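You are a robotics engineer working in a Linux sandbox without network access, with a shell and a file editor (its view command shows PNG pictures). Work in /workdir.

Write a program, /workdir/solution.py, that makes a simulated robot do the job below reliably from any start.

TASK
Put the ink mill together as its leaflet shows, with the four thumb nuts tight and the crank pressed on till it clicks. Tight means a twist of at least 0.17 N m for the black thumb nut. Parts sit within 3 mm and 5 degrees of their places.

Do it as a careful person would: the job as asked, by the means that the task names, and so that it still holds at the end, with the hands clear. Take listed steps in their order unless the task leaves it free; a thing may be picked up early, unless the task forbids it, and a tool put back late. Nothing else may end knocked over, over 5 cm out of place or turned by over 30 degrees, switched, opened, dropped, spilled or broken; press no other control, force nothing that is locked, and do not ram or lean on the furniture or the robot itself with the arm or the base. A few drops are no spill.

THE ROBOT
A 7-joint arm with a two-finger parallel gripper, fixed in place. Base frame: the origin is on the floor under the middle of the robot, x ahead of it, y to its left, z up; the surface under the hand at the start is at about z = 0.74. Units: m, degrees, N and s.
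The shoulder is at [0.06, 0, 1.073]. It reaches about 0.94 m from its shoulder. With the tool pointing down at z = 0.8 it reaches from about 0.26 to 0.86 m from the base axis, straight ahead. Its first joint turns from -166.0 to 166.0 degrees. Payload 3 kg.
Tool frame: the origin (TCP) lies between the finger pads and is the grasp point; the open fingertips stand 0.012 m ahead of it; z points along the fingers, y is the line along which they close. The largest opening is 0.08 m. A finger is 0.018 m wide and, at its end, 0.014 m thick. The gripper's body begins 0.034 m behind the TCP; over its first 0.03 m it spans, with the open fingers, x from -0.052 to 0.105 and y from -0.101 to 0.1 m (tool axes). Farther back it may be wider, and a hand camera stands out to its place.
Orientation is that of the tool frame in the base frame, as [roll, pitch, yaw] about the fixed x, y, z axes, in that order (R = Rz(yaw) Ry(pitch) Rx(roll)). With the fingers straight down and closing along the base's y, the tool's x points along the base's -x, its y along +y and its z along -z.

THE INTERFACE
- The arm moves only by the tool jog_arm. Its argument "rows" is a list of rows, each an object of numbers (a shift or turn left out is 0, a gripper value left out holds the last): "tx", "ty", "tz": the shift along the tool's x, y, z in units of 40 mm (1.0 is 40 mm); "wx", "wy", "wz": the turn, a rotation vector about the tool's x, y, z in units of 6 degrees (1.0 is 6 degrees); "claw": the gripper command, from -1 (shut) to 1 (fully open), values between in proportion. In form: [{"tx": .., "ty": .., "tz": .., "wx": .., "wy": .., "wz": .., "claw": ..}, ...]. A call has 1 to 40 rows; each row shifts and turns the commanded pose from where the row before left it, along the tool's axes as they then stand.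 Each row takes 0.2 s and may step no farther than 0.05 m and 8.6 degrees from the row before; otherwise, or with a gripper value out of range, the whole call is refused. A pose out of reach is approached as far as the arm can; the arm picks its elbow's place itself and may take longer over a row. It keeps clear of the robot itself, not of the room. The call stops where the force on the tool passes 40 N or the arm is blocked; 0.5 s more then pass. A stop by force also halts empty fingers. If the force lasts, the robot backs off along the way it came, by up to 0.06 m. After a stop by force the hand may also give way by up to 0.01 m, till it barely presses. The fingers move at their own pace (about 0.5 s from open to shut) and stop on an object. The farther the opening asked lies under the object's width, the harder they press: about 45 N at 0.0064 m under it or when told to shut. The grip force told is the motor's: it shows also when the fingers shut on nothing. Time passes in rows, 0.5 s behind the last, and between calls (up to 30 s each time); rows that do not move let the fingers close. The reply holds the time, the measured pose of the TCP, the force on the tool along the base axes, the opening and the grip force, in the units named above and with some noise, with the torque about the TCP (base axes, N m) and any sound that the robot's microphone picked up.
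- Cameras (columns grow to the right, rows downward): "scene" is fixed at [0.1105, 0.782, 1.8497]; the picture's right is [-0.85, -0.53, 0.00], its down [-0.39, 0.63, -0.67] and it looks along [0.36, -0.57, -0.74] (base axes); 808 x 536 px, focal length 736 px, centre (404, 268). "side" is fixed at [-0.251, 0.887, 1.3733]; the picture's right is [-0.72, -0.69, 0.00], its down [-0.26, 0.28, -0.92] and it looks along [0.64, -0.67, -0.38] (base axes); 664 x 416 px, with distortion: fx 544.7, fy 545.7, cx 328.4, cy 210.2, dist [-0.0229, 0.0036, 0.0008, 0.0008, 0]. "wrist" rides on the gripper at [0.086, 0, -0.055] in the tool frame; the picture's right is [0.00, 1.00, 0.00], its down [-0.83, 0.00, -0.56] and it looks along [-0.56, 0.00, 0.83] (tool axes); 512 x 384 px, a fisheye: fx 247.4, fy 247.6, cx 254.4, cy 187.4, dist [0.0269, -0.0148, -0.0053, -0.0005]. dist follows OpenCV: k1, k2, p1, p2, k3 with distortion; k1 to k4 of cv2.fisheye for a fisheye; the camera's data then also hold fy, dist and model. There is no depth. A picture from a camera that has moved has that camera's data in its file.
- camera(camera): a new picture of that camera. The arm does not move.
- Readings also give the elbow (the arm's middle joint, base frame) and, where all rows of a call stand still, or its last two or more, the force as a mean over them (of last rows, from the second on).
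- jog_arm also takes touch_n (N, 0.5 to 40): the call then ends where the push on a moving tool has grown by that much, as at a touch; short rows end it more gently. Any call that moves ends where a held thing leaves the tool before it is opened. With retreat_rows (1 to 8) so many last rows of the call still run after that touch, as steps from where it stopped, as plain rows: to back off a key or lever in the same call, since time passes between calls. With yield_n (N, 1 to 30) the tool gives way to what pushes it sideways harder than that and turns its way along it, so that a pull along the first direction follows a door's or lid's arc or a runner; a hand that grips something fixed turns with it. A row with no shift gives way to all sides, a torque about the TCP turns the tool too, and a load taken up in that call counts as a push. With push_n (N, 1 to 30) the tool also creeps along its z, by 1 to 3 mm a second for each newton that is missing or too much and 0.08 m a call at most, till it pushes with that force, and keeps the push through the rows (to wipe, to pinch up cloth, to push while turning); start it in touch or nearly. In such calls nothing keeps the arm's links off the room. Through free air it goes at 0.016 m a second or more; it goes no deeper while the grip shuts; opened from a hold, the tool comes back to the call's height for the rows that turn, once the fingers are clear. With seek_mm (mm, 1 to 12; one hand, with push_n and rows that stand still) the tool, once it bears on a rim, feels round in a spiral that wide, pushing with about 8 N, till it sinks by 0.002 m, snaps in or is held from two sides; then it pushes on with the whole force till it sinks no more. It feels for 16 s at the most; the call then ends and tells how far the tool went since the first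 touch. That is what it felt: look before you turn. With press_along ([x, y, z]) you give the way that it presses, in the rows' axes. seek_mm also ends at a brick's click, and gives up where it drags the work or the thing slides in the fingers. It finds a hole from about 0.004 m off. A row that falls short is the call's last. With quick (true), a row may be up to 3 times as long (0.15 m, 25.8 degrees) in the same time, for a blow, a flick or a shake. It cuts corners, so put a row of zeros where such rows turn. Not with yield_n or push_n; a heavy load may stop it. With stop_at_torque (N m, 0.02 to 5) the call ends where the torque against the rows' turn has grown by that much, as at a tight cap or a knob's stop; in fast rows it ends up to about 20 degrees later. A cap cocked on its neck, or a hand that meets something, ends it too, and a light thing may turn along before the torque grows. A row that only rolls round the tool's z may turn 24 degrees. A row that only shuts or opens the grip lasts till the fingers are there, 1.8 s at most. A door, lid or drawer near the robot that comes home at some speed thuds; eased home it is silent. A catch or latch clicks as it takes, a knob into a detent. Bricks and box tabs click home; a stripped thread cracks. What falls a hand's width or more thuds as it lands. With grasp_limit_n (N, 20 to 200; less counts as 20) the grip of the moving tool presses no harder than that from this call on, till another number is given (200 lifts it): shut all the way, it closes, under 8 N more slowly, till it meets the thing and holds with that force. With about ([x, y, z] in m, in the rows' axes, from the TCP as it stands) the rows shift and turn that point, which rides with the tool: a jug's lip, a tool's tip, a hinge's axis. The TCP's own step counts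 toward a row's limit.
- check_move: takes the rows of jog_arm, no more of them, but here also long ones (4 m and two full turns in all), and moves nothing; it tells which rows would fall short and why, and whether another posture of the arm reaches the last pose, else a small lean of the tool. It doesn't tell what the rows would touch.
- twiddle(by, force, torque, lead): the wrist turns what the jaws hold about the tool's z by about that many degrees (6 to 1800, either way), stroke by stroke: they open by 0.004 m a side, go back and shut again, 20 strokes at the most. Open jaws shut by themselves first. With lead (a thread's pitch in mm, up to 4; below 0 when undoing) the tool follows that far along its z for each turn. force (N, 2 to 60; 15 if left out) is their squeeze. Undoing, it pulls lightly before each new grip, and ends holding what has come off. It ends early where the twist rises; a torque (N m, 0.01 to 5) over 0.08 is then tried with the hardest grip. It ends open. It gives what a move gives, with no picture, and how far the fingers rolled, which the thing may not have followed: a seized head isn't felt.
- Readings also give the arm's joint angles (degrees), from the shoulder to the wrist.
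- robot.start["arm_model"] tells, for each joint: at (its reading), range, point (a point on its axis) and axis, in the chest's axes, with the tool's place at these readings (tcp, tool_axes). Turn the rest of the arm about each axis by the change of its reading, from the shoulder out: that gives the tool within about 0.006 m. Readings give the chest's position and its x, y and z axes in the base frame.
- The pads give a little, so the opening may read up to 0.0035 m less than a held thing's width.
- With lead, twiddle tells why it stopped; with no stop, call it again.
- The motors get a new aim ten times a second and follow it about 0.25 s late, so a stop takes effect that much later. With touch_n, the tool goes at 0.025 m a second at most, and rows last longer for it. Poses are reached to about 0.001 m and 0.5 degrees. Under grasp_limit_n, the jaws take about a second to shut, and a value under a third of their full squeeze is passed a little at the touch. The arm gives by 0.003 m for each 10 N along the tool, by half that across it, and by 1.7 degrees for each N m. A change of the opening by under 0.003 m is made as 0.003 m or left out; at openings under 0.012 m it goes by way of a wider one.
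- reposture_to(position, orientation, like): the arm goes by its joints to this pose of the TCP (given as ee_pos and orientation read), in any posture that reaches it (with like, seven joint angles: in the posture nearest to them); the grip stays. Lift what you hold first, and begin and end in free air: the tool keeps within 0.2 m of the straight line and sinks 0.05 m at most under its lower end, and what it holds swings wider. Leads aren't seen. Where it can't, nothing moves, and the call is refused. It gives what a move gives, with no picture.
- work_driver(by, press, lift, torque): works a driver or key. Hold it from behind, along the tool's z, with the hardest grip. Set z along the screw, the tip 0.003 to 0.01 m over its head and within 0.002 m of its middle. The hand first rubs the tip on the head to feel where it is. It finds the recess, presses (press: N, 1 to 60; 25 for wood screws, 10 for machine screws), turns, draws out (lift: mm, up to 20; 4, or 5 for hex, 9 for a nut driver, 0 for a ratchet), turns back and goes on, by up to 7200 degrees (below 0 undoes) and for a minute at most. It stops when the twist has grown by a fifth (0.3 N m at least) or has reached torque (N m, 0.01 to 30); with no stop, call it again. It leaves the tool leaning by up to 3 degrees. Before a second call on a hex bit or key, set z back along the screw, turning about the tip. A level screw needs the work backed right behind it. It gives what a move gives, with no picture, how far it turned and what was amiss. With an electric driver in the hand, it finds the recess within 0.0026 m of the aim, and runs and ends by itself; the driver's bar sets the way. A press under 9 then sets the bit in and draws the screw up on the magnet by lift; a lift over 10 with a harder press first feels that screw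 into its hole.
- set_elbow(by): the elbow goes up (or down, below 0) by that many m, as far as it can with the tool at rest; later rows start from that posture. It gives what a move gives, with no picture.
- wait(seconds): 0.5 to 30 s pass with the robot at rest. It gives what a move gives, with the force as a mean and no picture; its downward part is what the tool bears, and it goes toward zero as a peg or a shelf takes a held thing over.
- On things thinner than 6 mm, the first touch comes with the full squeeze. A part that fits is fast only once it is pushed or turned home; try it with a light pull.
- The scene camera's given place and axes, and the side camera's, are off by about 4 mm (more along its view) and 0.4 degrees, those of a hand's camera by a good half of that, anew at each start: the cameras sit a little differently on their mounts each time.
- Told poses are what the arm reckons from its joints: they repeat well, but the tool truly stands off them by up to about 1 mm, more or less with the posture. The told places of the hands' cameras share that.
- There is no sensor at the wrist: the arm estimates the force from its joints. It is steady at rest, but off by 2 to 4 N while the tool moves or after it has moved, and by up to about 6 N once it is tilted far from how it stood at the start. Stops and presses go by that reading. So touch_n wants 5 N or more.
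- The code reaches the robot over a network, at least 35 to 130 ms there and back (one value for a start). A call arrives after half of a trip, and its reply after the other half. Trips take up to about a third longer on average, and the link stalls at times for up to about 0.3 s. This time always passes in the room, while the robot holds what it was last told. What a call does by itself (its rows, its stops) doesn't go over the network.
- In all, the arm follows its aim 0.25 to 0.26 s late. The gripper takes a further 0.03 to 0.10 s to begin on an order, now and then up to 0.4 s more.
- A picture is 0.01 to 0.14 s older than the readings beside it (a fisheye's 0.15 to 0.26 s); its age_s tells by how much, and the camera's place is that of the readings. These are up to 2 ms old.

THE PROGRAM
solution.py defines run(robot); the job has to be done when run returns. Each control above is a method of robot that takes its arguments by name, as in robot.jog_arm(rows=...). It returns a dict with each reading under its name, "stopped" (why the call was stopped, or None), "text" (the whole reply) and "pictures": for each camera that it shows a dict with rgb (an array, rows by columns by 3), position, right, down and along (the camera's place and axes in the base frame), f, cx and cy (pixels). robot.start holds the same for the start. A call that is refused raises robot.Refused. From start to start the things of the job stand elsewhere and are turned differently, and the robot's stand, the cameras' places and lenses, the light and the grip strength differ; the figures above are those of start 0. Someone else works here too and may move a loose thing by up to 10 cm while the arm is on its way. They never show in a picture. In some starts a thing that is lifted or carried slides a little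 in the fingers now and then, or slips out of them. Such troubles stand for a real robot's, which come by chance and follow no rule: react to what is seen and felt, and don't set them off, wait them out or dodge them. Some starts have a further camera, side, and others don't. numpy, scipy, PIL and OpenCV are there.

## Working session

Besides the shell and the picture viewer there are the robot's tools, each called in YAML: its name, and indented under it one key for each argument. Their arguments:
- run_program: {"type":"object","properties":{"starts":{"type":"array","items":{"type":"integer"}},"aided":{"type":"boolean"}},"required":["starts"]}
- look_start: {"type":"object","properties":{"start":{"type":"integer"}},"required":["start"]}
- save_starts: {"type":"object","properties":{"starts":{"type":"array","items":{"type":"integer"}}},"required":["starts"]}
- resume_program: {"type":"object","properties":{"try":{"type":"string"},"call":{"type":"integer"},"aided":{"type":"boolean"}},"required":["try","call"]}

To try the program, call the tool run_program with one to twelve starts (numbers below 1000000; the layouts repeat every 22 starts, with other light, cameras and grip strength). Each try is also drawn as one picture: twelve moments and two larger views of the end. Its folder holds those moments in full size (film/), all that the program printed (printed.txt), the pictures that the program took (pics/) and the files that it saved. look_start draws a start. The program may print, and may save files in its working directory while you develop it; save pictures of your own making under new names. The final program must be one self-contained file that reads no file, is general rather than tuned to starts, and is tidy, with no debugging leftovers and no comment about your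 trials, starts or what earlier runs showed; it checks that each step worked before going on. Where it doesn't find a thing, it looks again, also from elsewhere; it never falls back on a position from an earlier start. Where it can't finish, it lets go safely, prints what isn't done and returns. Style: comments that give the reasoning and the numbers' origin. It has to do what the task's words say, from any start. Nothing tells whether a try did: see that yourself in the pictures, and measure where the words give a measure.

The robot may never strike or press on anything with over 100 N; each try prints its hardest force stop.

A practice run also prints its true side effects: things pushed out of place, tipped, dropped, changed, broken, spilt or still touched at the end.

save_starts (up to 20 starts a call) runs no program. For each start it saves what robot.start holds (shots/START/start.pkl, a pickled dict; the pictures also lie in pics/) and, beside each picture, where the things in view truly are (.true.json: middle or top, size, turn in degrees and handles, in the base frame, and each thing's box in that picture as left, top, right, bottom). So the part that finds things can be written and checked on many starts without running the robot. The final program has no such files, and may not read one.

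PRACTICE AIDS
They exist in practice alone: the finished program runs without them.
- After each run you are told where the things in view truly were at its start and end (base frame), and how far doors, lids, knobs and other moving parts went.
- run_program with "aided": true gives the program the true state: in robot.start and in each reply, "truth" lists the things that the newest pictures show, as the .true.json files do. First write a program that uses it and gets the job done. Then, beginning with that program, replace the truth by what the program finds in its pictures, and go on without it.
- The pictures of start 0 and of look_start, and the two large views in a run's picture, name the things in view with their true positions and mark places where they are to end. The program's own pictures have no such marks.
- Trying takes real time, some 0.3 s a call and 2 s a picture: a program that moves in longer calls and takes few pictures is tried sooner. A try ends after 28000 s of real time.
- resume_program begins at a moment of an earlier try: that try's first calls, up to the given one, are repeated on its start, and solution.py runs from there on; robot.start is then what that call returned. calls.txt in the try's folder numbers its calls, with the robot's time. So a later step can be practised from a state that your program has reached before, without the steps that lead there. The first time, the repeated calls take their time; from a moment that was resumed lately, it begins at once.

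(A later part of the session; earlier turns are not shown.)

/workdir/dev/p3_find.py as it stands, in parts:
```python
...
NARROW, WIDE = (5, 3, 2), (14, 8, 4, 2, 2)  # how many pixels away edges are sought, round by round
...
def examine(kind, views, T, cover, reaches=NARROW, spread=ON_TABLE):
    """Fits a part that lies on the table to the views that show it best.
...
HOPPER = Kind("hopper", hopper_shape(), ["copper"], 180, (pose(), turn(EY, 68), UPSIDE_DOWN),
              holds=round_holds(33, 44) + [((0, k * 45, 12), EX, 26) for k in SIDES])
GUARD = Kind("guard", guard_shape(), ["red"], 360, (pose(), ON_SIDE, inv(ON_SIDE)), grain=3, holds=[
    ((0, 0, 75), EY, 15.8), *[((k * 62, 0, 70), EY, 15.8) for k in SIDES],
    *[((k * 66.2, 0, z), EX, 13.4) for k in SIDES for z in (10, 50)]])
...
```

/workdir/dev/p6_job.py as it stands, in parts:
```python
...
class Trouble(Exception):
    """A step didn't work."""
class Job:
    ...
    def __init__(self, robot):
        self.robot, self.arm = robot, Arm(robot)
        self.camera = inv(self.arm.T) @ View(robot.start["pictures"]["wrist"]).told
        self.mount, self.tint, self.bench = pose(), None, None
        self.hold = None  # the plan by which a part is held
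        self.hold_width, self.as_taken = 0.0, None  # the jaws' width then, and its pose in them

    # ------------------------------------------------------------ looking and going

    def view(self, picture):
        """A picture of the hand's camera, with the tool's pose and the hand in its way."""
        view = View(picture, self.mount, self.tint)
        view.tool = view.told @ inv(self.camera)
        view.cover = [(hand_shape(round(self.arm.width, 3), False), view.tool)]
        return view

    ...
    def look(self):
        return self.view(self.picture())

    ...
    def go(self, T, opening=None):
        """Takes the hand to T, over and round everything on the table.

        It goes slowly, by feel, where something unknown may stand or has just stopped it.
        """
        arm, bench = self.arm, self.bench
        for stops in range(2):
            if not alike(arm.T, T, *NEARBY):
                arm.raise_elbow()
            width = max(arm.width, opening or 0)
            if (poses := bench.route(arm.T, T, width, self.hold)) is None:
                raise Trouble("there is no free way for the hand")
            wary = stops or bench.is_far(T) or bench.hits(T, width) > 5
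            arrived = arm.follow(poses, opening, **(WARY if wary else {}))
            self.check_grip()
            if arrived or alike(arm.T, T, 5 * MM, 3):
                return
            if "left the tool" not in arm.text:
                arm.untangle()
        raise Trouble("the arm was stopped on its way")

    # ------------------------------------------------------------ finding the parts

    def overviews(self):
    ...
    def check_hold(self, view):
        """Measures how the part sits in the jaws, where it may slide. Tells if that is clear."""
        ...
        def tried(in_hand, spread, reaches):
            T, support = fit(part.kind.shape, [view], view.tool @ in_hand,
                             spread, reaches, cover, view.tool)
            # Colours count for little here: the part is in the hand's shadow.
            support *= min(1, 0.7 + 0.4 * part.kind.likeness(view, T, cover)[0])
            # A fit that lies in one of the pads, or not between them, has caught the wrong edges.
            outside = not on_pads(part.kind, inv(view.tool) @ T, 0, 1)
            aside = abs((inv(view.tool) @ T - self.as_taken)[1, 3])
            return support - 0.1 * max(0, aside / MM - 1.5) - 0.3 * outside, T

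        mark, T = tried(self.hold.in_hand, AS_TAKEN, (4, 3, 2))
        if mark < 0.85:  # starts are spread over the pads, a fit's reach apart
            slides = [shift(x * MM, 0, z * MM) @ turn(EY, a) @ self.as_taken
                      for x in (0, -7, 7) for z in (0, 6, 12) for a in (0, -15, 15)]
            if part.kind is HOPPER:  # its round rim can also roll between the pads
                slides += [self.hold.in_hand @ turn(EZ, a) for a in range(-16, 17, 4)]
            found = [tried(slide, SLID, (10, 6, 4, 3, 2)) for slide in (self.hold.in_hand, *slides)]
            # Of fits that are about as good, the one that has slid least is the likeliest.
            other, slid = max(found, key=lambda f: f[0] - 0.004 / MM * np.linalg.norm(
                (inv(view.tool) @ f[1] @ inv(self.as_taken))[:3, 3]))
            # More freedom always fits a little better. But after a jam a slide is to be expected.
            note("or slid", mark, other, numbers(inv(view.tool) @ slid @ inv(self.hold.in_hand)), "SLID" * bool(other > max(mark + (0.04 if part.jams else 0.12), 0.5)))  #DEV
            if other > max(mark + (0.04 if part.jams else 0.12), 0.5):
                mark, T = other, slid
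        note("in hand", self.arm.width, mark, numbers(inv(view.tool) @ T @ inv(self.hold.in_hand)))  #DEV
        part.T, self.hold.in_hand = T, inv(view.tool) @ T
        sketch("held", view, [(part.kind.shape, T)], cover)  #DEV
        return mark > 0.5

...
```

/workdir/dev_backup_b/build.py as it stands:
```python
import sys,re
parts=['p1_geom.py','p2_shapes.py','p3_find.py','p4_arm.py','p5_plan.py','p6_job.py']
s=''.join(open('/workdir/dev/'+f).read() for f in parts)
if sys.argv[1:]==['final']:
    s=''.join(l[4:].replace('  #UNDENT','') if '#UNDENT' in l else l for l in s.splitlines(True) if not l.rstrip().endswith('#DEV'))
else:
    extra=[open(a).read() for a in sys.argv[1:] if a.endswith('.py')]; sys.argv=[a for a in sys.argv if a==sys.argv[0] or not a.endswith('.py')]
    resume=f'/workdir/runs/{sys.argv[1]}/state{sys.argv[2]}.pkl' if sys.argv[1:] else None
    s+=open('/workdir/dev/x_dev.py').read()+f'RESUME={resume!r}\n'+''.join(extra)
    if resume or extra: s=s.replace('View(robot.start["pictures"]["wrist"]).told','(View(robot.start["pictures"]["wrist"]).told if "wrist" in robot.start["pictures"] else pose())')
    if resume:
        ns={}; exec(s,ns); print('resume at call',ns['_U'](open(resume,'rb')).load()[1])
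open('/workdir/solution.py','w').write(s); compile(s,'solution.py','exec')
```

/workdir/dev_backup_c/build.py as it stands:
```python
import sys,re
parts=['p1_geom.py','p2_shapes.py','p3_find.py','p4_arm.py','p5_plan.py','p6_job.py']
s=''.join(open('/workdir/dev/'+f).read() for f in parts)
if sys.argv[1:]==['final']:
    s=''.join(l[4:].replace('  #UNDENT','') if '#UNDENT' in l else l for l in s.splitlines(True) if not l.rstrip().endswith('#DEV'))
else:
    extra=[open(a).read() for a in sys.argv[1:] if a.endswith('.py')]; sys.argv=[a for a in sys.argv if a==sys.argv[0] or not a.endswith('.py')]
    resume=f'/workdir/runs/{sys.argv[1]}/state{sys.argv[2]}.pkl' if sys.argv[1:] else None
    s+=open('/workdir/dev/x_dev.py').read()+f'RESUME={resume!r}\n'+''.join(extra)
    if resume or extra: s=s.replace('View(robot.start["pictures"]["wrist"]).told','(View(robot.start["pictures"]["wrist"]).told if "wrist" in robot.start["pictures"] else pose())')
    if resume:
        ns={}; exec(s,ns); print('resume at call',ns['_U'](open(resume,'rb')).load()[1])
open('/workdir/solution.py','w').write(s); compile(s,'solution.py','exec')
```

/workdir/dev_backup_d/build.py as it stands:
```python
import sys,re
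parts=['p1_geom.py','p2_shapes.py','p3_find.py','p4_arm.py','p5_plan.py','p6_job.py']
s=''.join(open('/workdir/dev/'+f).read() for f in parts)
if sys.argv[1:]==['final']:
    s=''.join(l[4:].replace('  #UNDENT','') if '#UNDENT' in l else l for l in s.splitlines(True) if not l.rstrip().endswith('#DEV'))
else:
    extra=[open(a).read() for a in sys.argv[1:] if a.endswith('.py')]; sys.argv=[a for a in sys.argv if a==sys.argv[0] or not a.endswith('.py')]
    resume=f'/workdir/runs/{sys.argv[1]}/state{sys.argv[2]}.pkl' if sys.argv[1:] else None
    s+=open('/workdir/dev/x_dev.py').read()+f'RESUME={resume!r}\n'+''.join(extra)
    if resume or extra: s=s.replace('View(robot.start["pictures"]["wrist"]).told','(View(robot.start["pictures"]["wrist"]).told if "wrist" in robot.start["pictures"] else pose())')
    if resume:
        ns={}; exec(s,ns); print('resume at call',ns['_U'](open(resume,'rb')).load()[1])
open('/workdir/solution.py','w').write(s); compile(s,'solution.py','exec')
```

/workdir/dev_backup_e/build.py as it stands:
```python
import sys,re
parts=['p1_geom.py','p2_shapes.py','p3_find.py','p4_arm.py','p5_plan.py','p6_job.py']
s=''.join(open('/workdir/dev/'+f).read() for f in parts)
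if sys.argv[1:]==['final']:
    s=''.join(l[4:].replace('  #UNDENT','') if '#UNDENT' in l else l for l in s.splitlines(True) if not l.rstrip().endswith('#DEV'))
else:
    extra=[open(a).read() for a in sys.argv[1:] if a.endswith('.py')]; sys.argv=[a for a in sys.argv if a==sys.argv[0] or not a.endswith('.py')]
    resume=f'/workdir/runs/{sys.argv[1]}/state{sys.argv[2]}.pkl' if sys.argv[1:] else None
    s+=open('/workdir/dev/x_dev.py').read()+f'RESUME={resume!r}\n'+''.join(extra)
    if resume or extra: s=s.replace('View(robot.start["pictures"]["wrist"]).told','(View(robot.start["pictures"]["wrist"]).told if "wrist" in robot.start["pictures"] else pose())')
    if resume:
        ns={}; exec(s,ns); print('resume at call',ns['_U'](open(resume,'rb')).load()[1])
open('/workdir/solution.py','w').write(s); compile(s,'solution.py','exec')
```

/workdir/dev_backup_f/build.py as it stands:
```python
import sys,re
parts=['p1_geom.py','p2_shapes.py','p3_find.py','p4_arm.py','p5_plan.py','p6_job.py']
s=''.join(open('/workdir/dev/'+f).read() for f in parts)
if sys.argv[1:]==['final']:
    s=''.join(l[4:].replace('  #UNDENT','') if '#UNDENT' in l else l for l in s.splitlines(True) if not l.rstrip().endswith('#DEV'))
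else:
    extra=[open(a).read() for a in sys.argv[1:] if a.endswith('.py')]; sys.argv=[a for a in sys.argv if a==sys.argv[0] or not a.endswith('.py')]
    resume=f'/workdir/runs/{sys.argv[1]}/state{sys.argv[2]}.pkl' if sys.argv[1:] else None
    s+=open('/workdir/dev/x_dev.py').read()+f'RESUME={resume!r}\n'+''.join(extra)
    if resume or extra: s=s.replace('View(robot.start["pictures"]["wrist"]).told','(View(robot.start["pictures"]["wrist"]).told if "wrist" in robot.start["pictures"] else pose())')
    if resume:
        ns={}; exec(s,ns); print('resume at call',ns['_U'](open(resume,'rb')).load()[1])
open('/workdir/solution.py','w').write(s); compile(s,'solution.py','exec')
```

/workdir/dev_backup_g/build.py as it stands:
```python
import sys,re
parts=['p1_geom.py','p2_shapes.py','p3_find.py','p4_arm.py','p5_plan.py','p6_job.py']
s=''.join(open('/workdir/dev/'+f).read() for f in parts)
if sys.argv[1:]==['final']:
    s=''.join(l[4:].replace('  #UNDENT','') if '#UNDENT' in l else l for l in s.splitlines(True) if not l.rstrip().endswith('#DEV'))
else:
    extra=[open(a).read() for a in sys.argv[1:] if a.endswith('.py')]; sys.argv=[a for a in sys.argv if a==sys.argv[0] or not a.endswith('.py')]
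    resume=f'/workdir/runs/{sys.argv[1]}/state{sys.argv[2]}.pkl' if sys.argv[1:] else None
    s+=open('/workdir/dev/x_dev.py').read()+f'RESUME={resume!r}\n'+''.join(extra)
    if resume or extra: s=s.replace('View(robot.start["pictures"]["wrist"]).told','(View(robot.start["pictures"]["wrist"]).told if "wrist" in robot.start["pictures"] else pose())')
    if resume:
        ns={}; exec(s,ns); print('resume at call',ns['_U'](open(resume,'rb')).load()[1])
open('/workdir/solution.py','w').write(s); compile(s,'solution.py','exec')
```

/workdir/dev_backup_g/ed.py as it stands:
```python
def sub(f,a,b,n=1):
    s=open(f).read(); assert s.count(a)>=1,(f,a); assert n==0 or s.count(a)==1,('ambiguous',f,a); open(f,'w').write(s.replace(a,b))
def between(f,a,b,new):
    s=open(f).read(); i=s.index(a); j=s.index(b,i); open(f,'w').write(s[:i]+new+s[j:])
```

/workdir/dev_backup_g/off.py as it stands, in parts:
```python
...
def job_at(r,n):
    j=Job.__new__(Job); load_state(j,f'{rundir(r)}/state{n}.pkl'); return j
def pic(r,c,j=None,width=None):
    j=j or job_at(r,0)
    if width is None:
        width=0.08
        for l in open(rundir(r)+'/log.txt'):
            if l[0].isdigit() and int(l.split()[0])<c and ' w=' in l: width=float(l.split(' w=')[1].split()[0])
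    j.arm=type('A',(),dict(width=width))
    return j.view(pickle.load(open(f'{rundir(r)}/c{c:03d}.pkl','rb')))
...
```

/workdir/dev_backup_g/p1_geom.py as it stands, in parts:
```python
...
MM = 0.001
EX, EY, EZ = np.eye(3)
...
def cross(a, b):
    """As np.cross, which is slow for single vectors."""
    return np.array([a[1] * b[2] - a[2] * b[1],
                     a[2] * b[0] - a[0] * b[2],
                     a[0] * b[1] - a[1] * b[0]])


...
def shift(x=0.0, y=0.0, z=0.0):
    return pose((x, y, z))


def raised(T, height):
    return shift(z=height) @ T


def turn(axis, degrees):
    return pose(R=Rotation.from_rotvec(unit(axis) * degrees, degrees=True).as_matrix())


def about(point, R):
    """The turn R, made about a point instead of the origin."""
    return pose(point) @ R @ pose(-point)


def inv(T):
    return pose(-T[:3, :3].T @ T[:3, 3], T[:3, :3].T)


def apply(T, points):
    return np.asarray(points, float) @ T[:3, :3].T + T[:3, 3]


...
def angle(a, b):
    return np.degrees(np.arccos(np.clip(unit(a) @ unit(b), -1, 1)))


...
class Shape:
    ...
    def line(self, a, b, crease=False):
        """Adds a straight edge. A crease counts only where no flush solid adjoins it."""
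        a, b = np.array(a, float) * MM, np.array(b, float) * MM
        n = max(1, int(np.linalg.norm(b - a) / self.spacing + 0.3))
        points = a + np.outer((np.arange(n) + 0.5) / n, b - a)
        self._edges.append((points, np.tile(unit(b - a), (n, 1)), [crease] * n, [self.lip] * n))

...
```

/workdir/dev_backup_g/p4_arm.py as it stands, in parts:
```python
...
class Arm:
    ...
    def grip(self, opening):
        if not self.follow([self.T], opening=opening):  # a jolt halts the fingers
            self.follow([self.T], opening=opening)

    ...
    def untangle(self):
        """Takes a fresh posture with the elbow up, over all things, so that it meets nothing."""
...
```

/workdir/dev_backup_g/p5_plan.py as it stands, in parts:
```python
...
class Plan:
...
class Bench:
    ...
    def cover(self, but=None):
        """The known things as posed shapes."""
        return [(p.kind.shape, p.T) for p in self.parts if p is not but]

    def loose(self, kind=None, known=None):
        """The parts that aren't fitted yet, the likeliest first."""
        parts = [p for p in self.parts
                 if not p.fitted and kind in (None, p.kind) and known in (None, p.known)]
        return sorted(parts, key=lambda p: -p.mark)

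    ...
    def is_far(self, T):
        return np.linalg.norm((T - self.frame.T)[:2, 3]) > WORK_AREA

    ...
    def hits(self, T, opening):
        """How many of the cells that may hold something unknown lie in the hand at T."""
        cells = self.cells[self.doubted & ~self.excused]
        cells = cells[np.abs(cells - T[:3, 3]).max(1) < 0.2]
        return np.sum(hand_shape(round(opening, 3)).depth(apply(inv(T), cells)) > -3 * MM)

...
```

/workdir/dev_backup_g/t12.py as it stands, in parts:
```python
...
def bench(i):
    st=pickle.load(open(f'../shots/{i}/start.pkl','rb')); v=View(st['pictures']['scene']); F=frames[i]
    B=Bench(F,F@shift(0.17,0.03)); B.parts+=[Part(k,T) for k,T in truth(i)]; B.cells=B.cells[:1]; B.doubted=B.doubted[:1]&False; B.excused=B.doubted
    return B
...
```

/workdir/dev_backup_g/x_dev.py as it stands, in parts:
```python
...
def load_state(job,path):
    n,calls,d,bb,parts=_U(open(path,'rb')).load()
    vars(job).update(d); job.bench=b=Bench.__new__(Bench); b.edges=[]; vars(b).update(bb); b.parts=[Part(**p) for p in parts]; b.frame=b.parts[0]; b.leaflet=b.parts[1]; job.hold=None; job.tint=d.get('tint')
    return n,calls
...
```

View /workdir/pics/a.png

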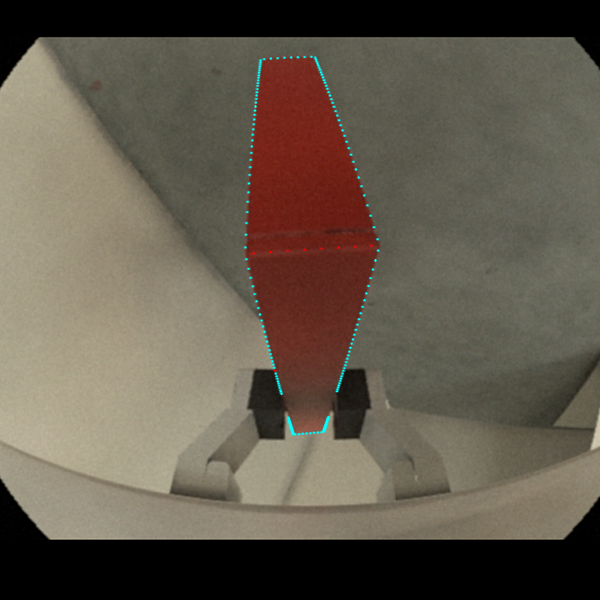

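```bash
cd /workdir/dev && grep -h "^# twists\|======== step 1[2-6]" /workdir/runs/038_start118/log.txt | cut -c1-200; grep -h "^# twists\|======== step 1[2-6]" /workdir/runs/038_start124/log.txt | cut -c1-200; cat /workdir/runs/03[0268]_*/log.txt | grep "^# in hand" | awk '{print $5}' | sort -n | awk '{a[NR]=$1} END{print NR; for(p=1;p<=20;p+=2) printf "%d%%:%s ",p,a[int(NR*p/100)]}'
```

```text
# ======== step 12 call 231 cpu 63.3
# twists 0.0374 -0.0744 [-0.07 -0.14 -0.1 -0.08 -0.08 -0.11 -0.13 -0.09 -0.04 -0.05 -0.13 -0.16 -0.1 -0.1 -0.06 0 0.02 0.03 -0.01 -0.19]
# twists 0 0.149 [0.22 0.07 0.03 0.08 0.1 0.02 -0.05 0.08 0.21 0.25 0.35 0.19 0.29 0.26 0.13 -0.05 0.18 0.24 0.09 0.09]
# ======== step 13 call 335 cpu 67.5
# twists 0.0374 -0.0359 [0.15 0.06 0 0.02 0.02 -0.04 0.02 -0.02 -0.09 -0.13 -0.19 -0.09 -0.12 -0.01 0.03 0.05 0.05 0.01 0.01 -0.08]
# twists 0 -0.0855 [-0.01 -0.07 -0.15 -0.16 -0.19 -0.16 -0.14 -0.14 -0.07 -0.07 -0.12 -0.19 -0.09 -0.05 -0.06 -0.02 0.01 -0.01 -0.04 -0.02]
# twists 0.0374 -0.036 [-0.14 -0.13 -0 0.05 -0.05 -0.04 0.02 -0.02 0.05 0.13 0.11 -0.03 -0.03 -0.03 -0.1 -0.08 -0.08 -0.14 -0.17 -0.12]
# twists 0 0.0694 [-0.16 -0 -0.06 0.08 0.1 -0.03 0.1 0.24 0.23 0.26 0.06 -0 0.02 -0.07 0.15 0.19 0.07 -0.09 -0.07 -0.05]
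# twists 0.0374 -0.0188 [-0 0.03 -0.2 -0.16 -0.21 -0.01 -0.08 -0.14 -0.07 -0.05 -0.01 0.1 0.12 0.11 0.16 0.09 -0.05 0.02 -0.07 -0.21]
# twists 0 0.144 [0.11 -0.09 -0.11 0.08 0.14 0.19 0.05 -0.01 -0.04 0.35 0.29 0.33 0.16 0.06 -0.17 0.26 0.24 0.21 0.07 0.16]
# twists 0.0374 -0.106 [-0.02 -0.09 -0.1 -0.14 -0.19 -0.14 -0.09 -0.12 -0.22 -0.18 -0.17 -0.17 -0.13 -0.06 -0.03 -0.09 0.02 -0.12 -0.02 0.02]
# twists 0 0.2 [0.18 0.19 -0.03 0.19 0.32 0.18 0.08 0.08 0.03 0.08 0.37 0.42 0.35 0.2 0.15 0.14 0.2 0.25 0.17 0.18]
# ======== step 14 call 586 cpu 71.2
# twists 0.0374 -0.0477 [0.14 0.01 0.06 0.07 0.1 0.02 0.13 0.02 -0.09 -0.06 -0.13 -0.14 -0.02 -0.1 -0.09 -0.04 -0.08 -0.16 -0.07 -0.05]
# twists 0 0.0636 [0.03 0.03 -0.03 -0.03 0.07 0.18 0.11 0.13 0.07 -0.07 -0.01 -0.1 0.08 0.01 0.04 0.19 0.14 0.08 0.01 0.08]
# twists 0.0374 0.0536 [0.03 0.09 0.03 -0.01 0.06 0.04 0.05 0 -0.01 0.03 0.15 0.09 0.13 0.1 0.03 0.11 0.06 0.01 0.02 -0.02]
# twists 0 0.123 [-0.04 -0.04 0.01 -0.16 0.05 0.17 0.14 0.2 0.39 0.21 0.17 0.15 -0.02 -0.08 -0.04 0.18 0.16 0.21 0.1 -0.03]
# twists 0.0374 -0.0467 [-0.03 0.02 0.04 -0.03 -0.1 0.04 -0.1 0 -0.04 -0.1 -0.06 -0.01 -0.08 -0.01 -0.11 -0.09 -0.04 0.06 -0.05 -0.06]
# twists 0 0.164 [0.3 0.01 0.04 0.16 0.33 0.17 0.07 -0.05 0.02 0.26 0.4 0.25 0.14 0.18 0.1 0.11 0.34 0.17 0.12 0.02]
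# ======== step 15 call 786 cpu 73.2
# twists 0.0374 0.06 [0.05 0.04 -0.11 -0.16 -0.14 -0.06 -0.11 -0.07 0.1 0.06 0.16 0.21 0.17 0.15 0.14 0.04 0.05 0.13 0.14 -0.01]
# twists 0 0.193 [0.09 0.08 0.15 0.01 0.08 0.17 0.36 0.54 0.42 0.22 0.06 0.04 0.11 0.35 0.29 0.14 0.12 -0.03 -0.02 0.25]
# twists 0.0374 -0.00191 [0.05 0.07 0.07 -0.07 -0.08 -0.03 -0.01 -0.13 -0 0.11 0.07 0.07 -0.01 0.01 0.06 0.01 0.03 0.06 -0.07 -0.11]
# twists 0 0.05 [-0.06 0.09 0.29 0.09 0.13 -0.04 0.06 0.1 0.38 0.26 0.01 -0.13 -0.28 -0.13 0.12 0.19 0.03 0.03 -0.03 0.1]
# twists 0.0374 -0.0298 [-0.07 0 -0.09 -0.08 0.01 0.05 0.03 -0.01 -0.01 -0.08 -0.1 -0.11 -0.02 -0.05 -0.02 -0.06 -0.1 -0.09 0.02 0.06]
# twists 0 0.174 [0.03 -0.06 0.3 0.11 0.11 0.14 -0.01 0.06 0.3 0.21 0.14 0.28 0.32 0 0.36 0.33 0.27 0.25 0.02 -0]
# ======== step 16 call 988 cpu 75.4
# ======== step 12 call 258 cpu 50.2
# twists 0.0374 -0.0832 [-0.18 -0.1 -0.17 0.09 -0.01 -0.16 -0.16 -0 -0.08 0 0.01 -0.05 -0.12 -0.22 -0.3 -0.12 -0.05 -0 -0.1 0.04]
# twists 0 0.121 [-0.08 -0.06 -0.01 -0.09 0.01 0.03 0.29 0.21 0.29 0.14 0.3 0.18 0.08 0.04 -0.14 0.1 0.03 0.03 0.15 0.19]
# ======== step 13 call 365 cpu 53.8
# twists 0.0374 -0.0851 [-0.18 -0.12 -0.14 -0.08 -0.15 -0.05 -0.15 -0.2 -0.17 -0.14 -0.23 0.14 0.08 -0.06 -0.09 -0.11 0.03 -0.11 -0.01 -0.13]
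# twists 0 0.0987 [-0.07 0.05 -0.06 -0.02 0.07 0.13 0.33 -0.17 0.13 0.13 0.19 0.02 0.26 0.17 -0.05 0.11 -0.04 0.15 -0.03 0.19]
# ======== step 14 call 472 cpu 56.6
# twists 0.0374 -0.113 [-0.09 -0.15 -0.27 -0.25 -0.16 -0.32 -0.03 -0.09 -0.06 -0.01 0.07 -0.23 -0.39 -0.04 -0.07 -0.13 -0.1 0 -0.05 -0.2]
# twists 0 0.0398 [-0.01 -0.06 0 0.05 -0 -0.04 -0.09 0.05 -0.35 0.05 0.27 0.17 0.13 0.06 0.05 0.03 -0.07 0.22 0.14 0.02]
# twists 0.0374 -0.16 [-0.18 -0.28 -0.24 -0.1 0.03 -0.22 -0.35 -0.23 -0.22 -0.36 -0.19 -0.23 -0.04 -0.21 -0.12 -0.2 -0.16 -0.04 -0.09 0.08]
# twists 0 0.04 [0.25 0.22 0.02 0.13 -0.24 0.09 0.26 0.06 0.2 0.15 0.17 -0.09 0.1 0.1 0.03 -0.1 0 -0.12 -0.14 0.18]
# ======== step 15 call 626 cpu 59.4
# twists 0.0374 -0.172 [-0.08 -0.15 -0.17 -0.17 -0.09 -0.16 -0.2 -0.15 -0.06 -0.2 -0.2 -0.42 -0.19 -0.06 -0.06 -0.27 -0.23 -0.19 -0.08 -0.18]
# twists 0 -0.00352 [-0.21 -0.11 -0.03 0.02 -0.14 0.06 -0.2 -0.07 -0.39 -0.21 0.13 0.1 0.21 -0.04 -0.03 -0.11 0.03 -0.01 0.29 0.32]
# twists 0.0374 -0.0662 [-0.34 -0.1 -0.01 -0.09 -0.1 -0.04 -0.11 -0.03 -0.07 -0.12 -0.03 0.05 0.01 -0.1 0.06 -0.26 -0.14 0.04 -0.07 -0.14]
# twists 0 0.0656 [0.19 0.18 0.31 0.04 0.07 -0 0.25 0.35 0.17 0.07 -0.11 -0.15 0.03 0.16 0.11 -0.05 0.11 -0.04 0.01 0.08]
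# twists 0.0374 -0.147 [-0.19 -0.13 -0.16 -0.13 -0.16 -0.32 -0.37 -0.52 -0.18 -0.16 -0.08 -0.06 -0.05 -0.02 -0.1 -0.12 -0.17 0.05 -0.01 -0.07]
# twists 0 0.0861 [0.09 0.38 0.22 0.06 -0.07 -0.22 -0.04 0.33 0.26 0.17 0.07 0.01 -0.12 0.28 0.29 0.32 -0.03 -0.07 0.02 0.19]
# ======== step 16 call 849 cpu 71.3
1983
1%:0.533 3%:0.619 5%:0.654 7%:0.676 9%:0.696 11%:0.713 13%:0.726 15%:0.738 17%:0.75 19%:0.759 
```

```bash
cd /workdir/dev && python - <<'E'
from ed import *
f='p6_job.py'
sub(f,"""        self.hold_width, self.as_taken = 0.0, None  # the jaws' width then, and its pose in them
""","""        self.hold_width, self.as_taken = 0.0, None  # the jaws' width then, and its pose in them
        self.hold_mark = 1.0  # how well the last look at it bore out its pose
""")
sub(f,"""        It goes slowly, by feel, where something unknown may stand or has just stopped it.
        \"\"\"""","""        It goes slowly, by feel, where something unknown may stand or has just stopped it,
        and with a part that may sit otherwise in the jaws than is thought.
        \"\"\"""")
sub(f,"""            wary = stops or bench.is_far(T) or bench.hits(T, width) > 5
""","""            wary = (stops or bench.is_far(T) or bench.hits(T, width) > 5
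                    or self.hold and (self.hold_mark < 0.65 or self.hold.part.jams))
""")
sub(f,"""                arm.untangle()
        raise Trouble("the arm was stopped on its way")""","""                arm.untangle()
        if self.hold:
            self.hold.part.jams += 1
            self.check_hold(self.look())
        raise Trouble("the arm was stopped on its way")""")
sub(f,"""            if part.kind is HOPPER:  # its round""","""            slides += [shift(z=z * MM) @ turn(EX, a) @ self.as_taken  # it hasn't come quite square
                       for z in (0, 6, 12) for a in (-4, 4)]
            if part.kind is HOPPER:  # its round""")
sub(f,"""        part.T, self.hold.in_hand = T, inv(view.tool) @ T
""","""        part.T, self.hold.in_hand, self.hold_mark = T, inv(view.tool) @ T, mark
""")
sub('x_dev.py',"job.hold=None; job.tint","job.hold=None; job.hold_mark=1.0; job.tint")
E
cat > t.py <<'E'
from off import *
r='038_start118'
j=job_at(r,17); g=[p for p in j.bench.loose(GUARD)][0]
v0=pic(r,1016,j); 
best=max((examine(GUARD,[v0],about(apply(g.T,GUARD.middle),turn(EZ,a))@g.T,j.bench.cover(g),WIDE) for a in (0,180)),key=lambda f:f[1]); print(best[1]); g.T=best[0]
v=pic(r,1021,j,0.0154); grip=raised(v.tool,-0.0407)
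at=apply(g.T,np.array([0,0,75.])*MM); line=g.T[:3,1]; y=grip[:3,1]; line=line*np.sign(line@y)
sq=about(at,turn(cross(line,y),angle(line,y)))@g.T; ih=inv(grip)@sq; print(ih[:3,3]/MM); ih[1,3]=0
j.hold=Plan(g,0,grip,0.0158,0.04,ih); j.as_taken=ih; j.hold_width=0.0154
j.check_hold(v)
E
python t.py; python build.py 038_start118 17
```

```text
0.8862810991150892
[25.28  0.54 69.21]
# or slid 0.0657 0.534 [0.9 0.1 6.0 | 0.4 1.3 -0.3] SLID
# in hand 0.0154 0.534 [0.9 0.1 6.0 | 0.4 1.3 -0.3]
resume at call 1002
```

```bash
cd /workdir/dev && python - <<'E'
from ed import *
f='p6_job.py'
sub(f,"aside = abs((inv(view.tool) @ T - self.as_taken)[1, 3])","aside = abs((inv(view.tool) @ T @ inv(self.as_taken))[1, 3])")
E
python t.py; python build.py 038_start118 17
```

```text
0.8862810991150892
[25.28  0.54 69.21]
# or slid 0.0657 0.825 [0.6 0.2 6.0 | 4.4 1.5 -1.8] SLID
# in hand 0.0154 0.825 [0.6 0.2 6.0 | 4.4 1.5 -1.8]
resume at call 1002
```

resume_program:
  try: "038_start118"
  call: 1002

```text
start 118: the program ran to its end; ended at 1455 s after 65 calls; force stops 0; side effects: none; picture: runs/039_start118/film.png
truly, at the start (base frame, m): blue catch dish middle [0.461, -0.481, 0.748], turned 0.0 degrees; brass bearing block middle [0.533, -0.285, 0.751], turned -18.0 degrees; brass bearing block middle [0.671, 0.161, 0.751], turned 152.0 degrees; brass bearing block middle [0.483, -0.006, 0.751], turned 1.0 degrees; brass bearing block middle [0.798, -0.202, 0.751], turned 71.0 degrees; brass bearing block middle [0.69, 0.057, 0.751], turned 139.0 degrees; brass bearing block middle [0.43, 0.004, 0.751], turned -156.0 degrees; white roller middle [0.645, -0.446, 0.764], turned -150.0 degrees; white roller middle [0.752, -0.384, 0.764], turned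 -150.0 degrees; grey drive roller middle [0.7, -0.423, 0.764], turned 29.0 degrees; cap bar middle [0.563, -0.139, 0.751], turned -19.0 degrees; cap bar middle [0.727, -0.005, 0.751], turned 0.0 degrees; copper hopper middle [0.774, -0.039, 0.758], turned -90.0 degrees; red gear guard middle [0.705, -0.59, 0.777], turned -108.0 degrees; black thumb nut middle [0.409, -0.281, 0.748], turned -97.0 degrees; black thumb nut middle [0.573, 0.022, 0.748], turned -111.0 degrees
truly, at the end (base frame, m): blue catch dish middle [0.63, -0.22, 0.76], turned 90.0 degrees; brass bearing block middle [0.63, -0.274, 0.797], turned 90.0 degrees; brass bearing block middle [0.667, -0.165, 0.797], turned 90.0 degrees; brass bearing block middle [0.667, -0.274, 0.797], turned 90.0 degrees; brass bearing block middle [0.63, -0.166, 0.797], turned 90.0 degrees; brass bearing block middle [0.704, -0.166, 0.797], turned 90.0 degrees; brass bearing block middle [0.704, -0.274, 0.797], turned 90.0 degrees; white roller middle [0.63, -0.213, 0.802], turned 180.0 degrees; white roller middle [0.704, -0.212, 0.802], turned -180.0 degrees; grey drive roller middle [0.666, -0.219, 0.802], turned 180.0 degrees; cap bar middle [0.667, -0.165, 0.819], turned -90.0 degrees; cap bar middle [0.667, -0.273, 0.819], turned -90.0 degrees; copper hopper middle [0.686, -0.219, 0.839], turned -90.0 degrees; red gear guard middle [0.667, -0.141, 0.789], turned -90.0 degrees; black thumb nut middle [0.601, -0.274, 0.829], turned 104.0 degrees; black thumb nut middle [0.733, -0.274, 0.829], turned -69.0 degrees
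```

```bash
cd /workdir/dev && python build.py && cp -r /workdir/dev /workdir/dev_backup_h && df -h /workdir | tail -1
```

```text
/dev/vda        252G   22G   60G  27% /
```

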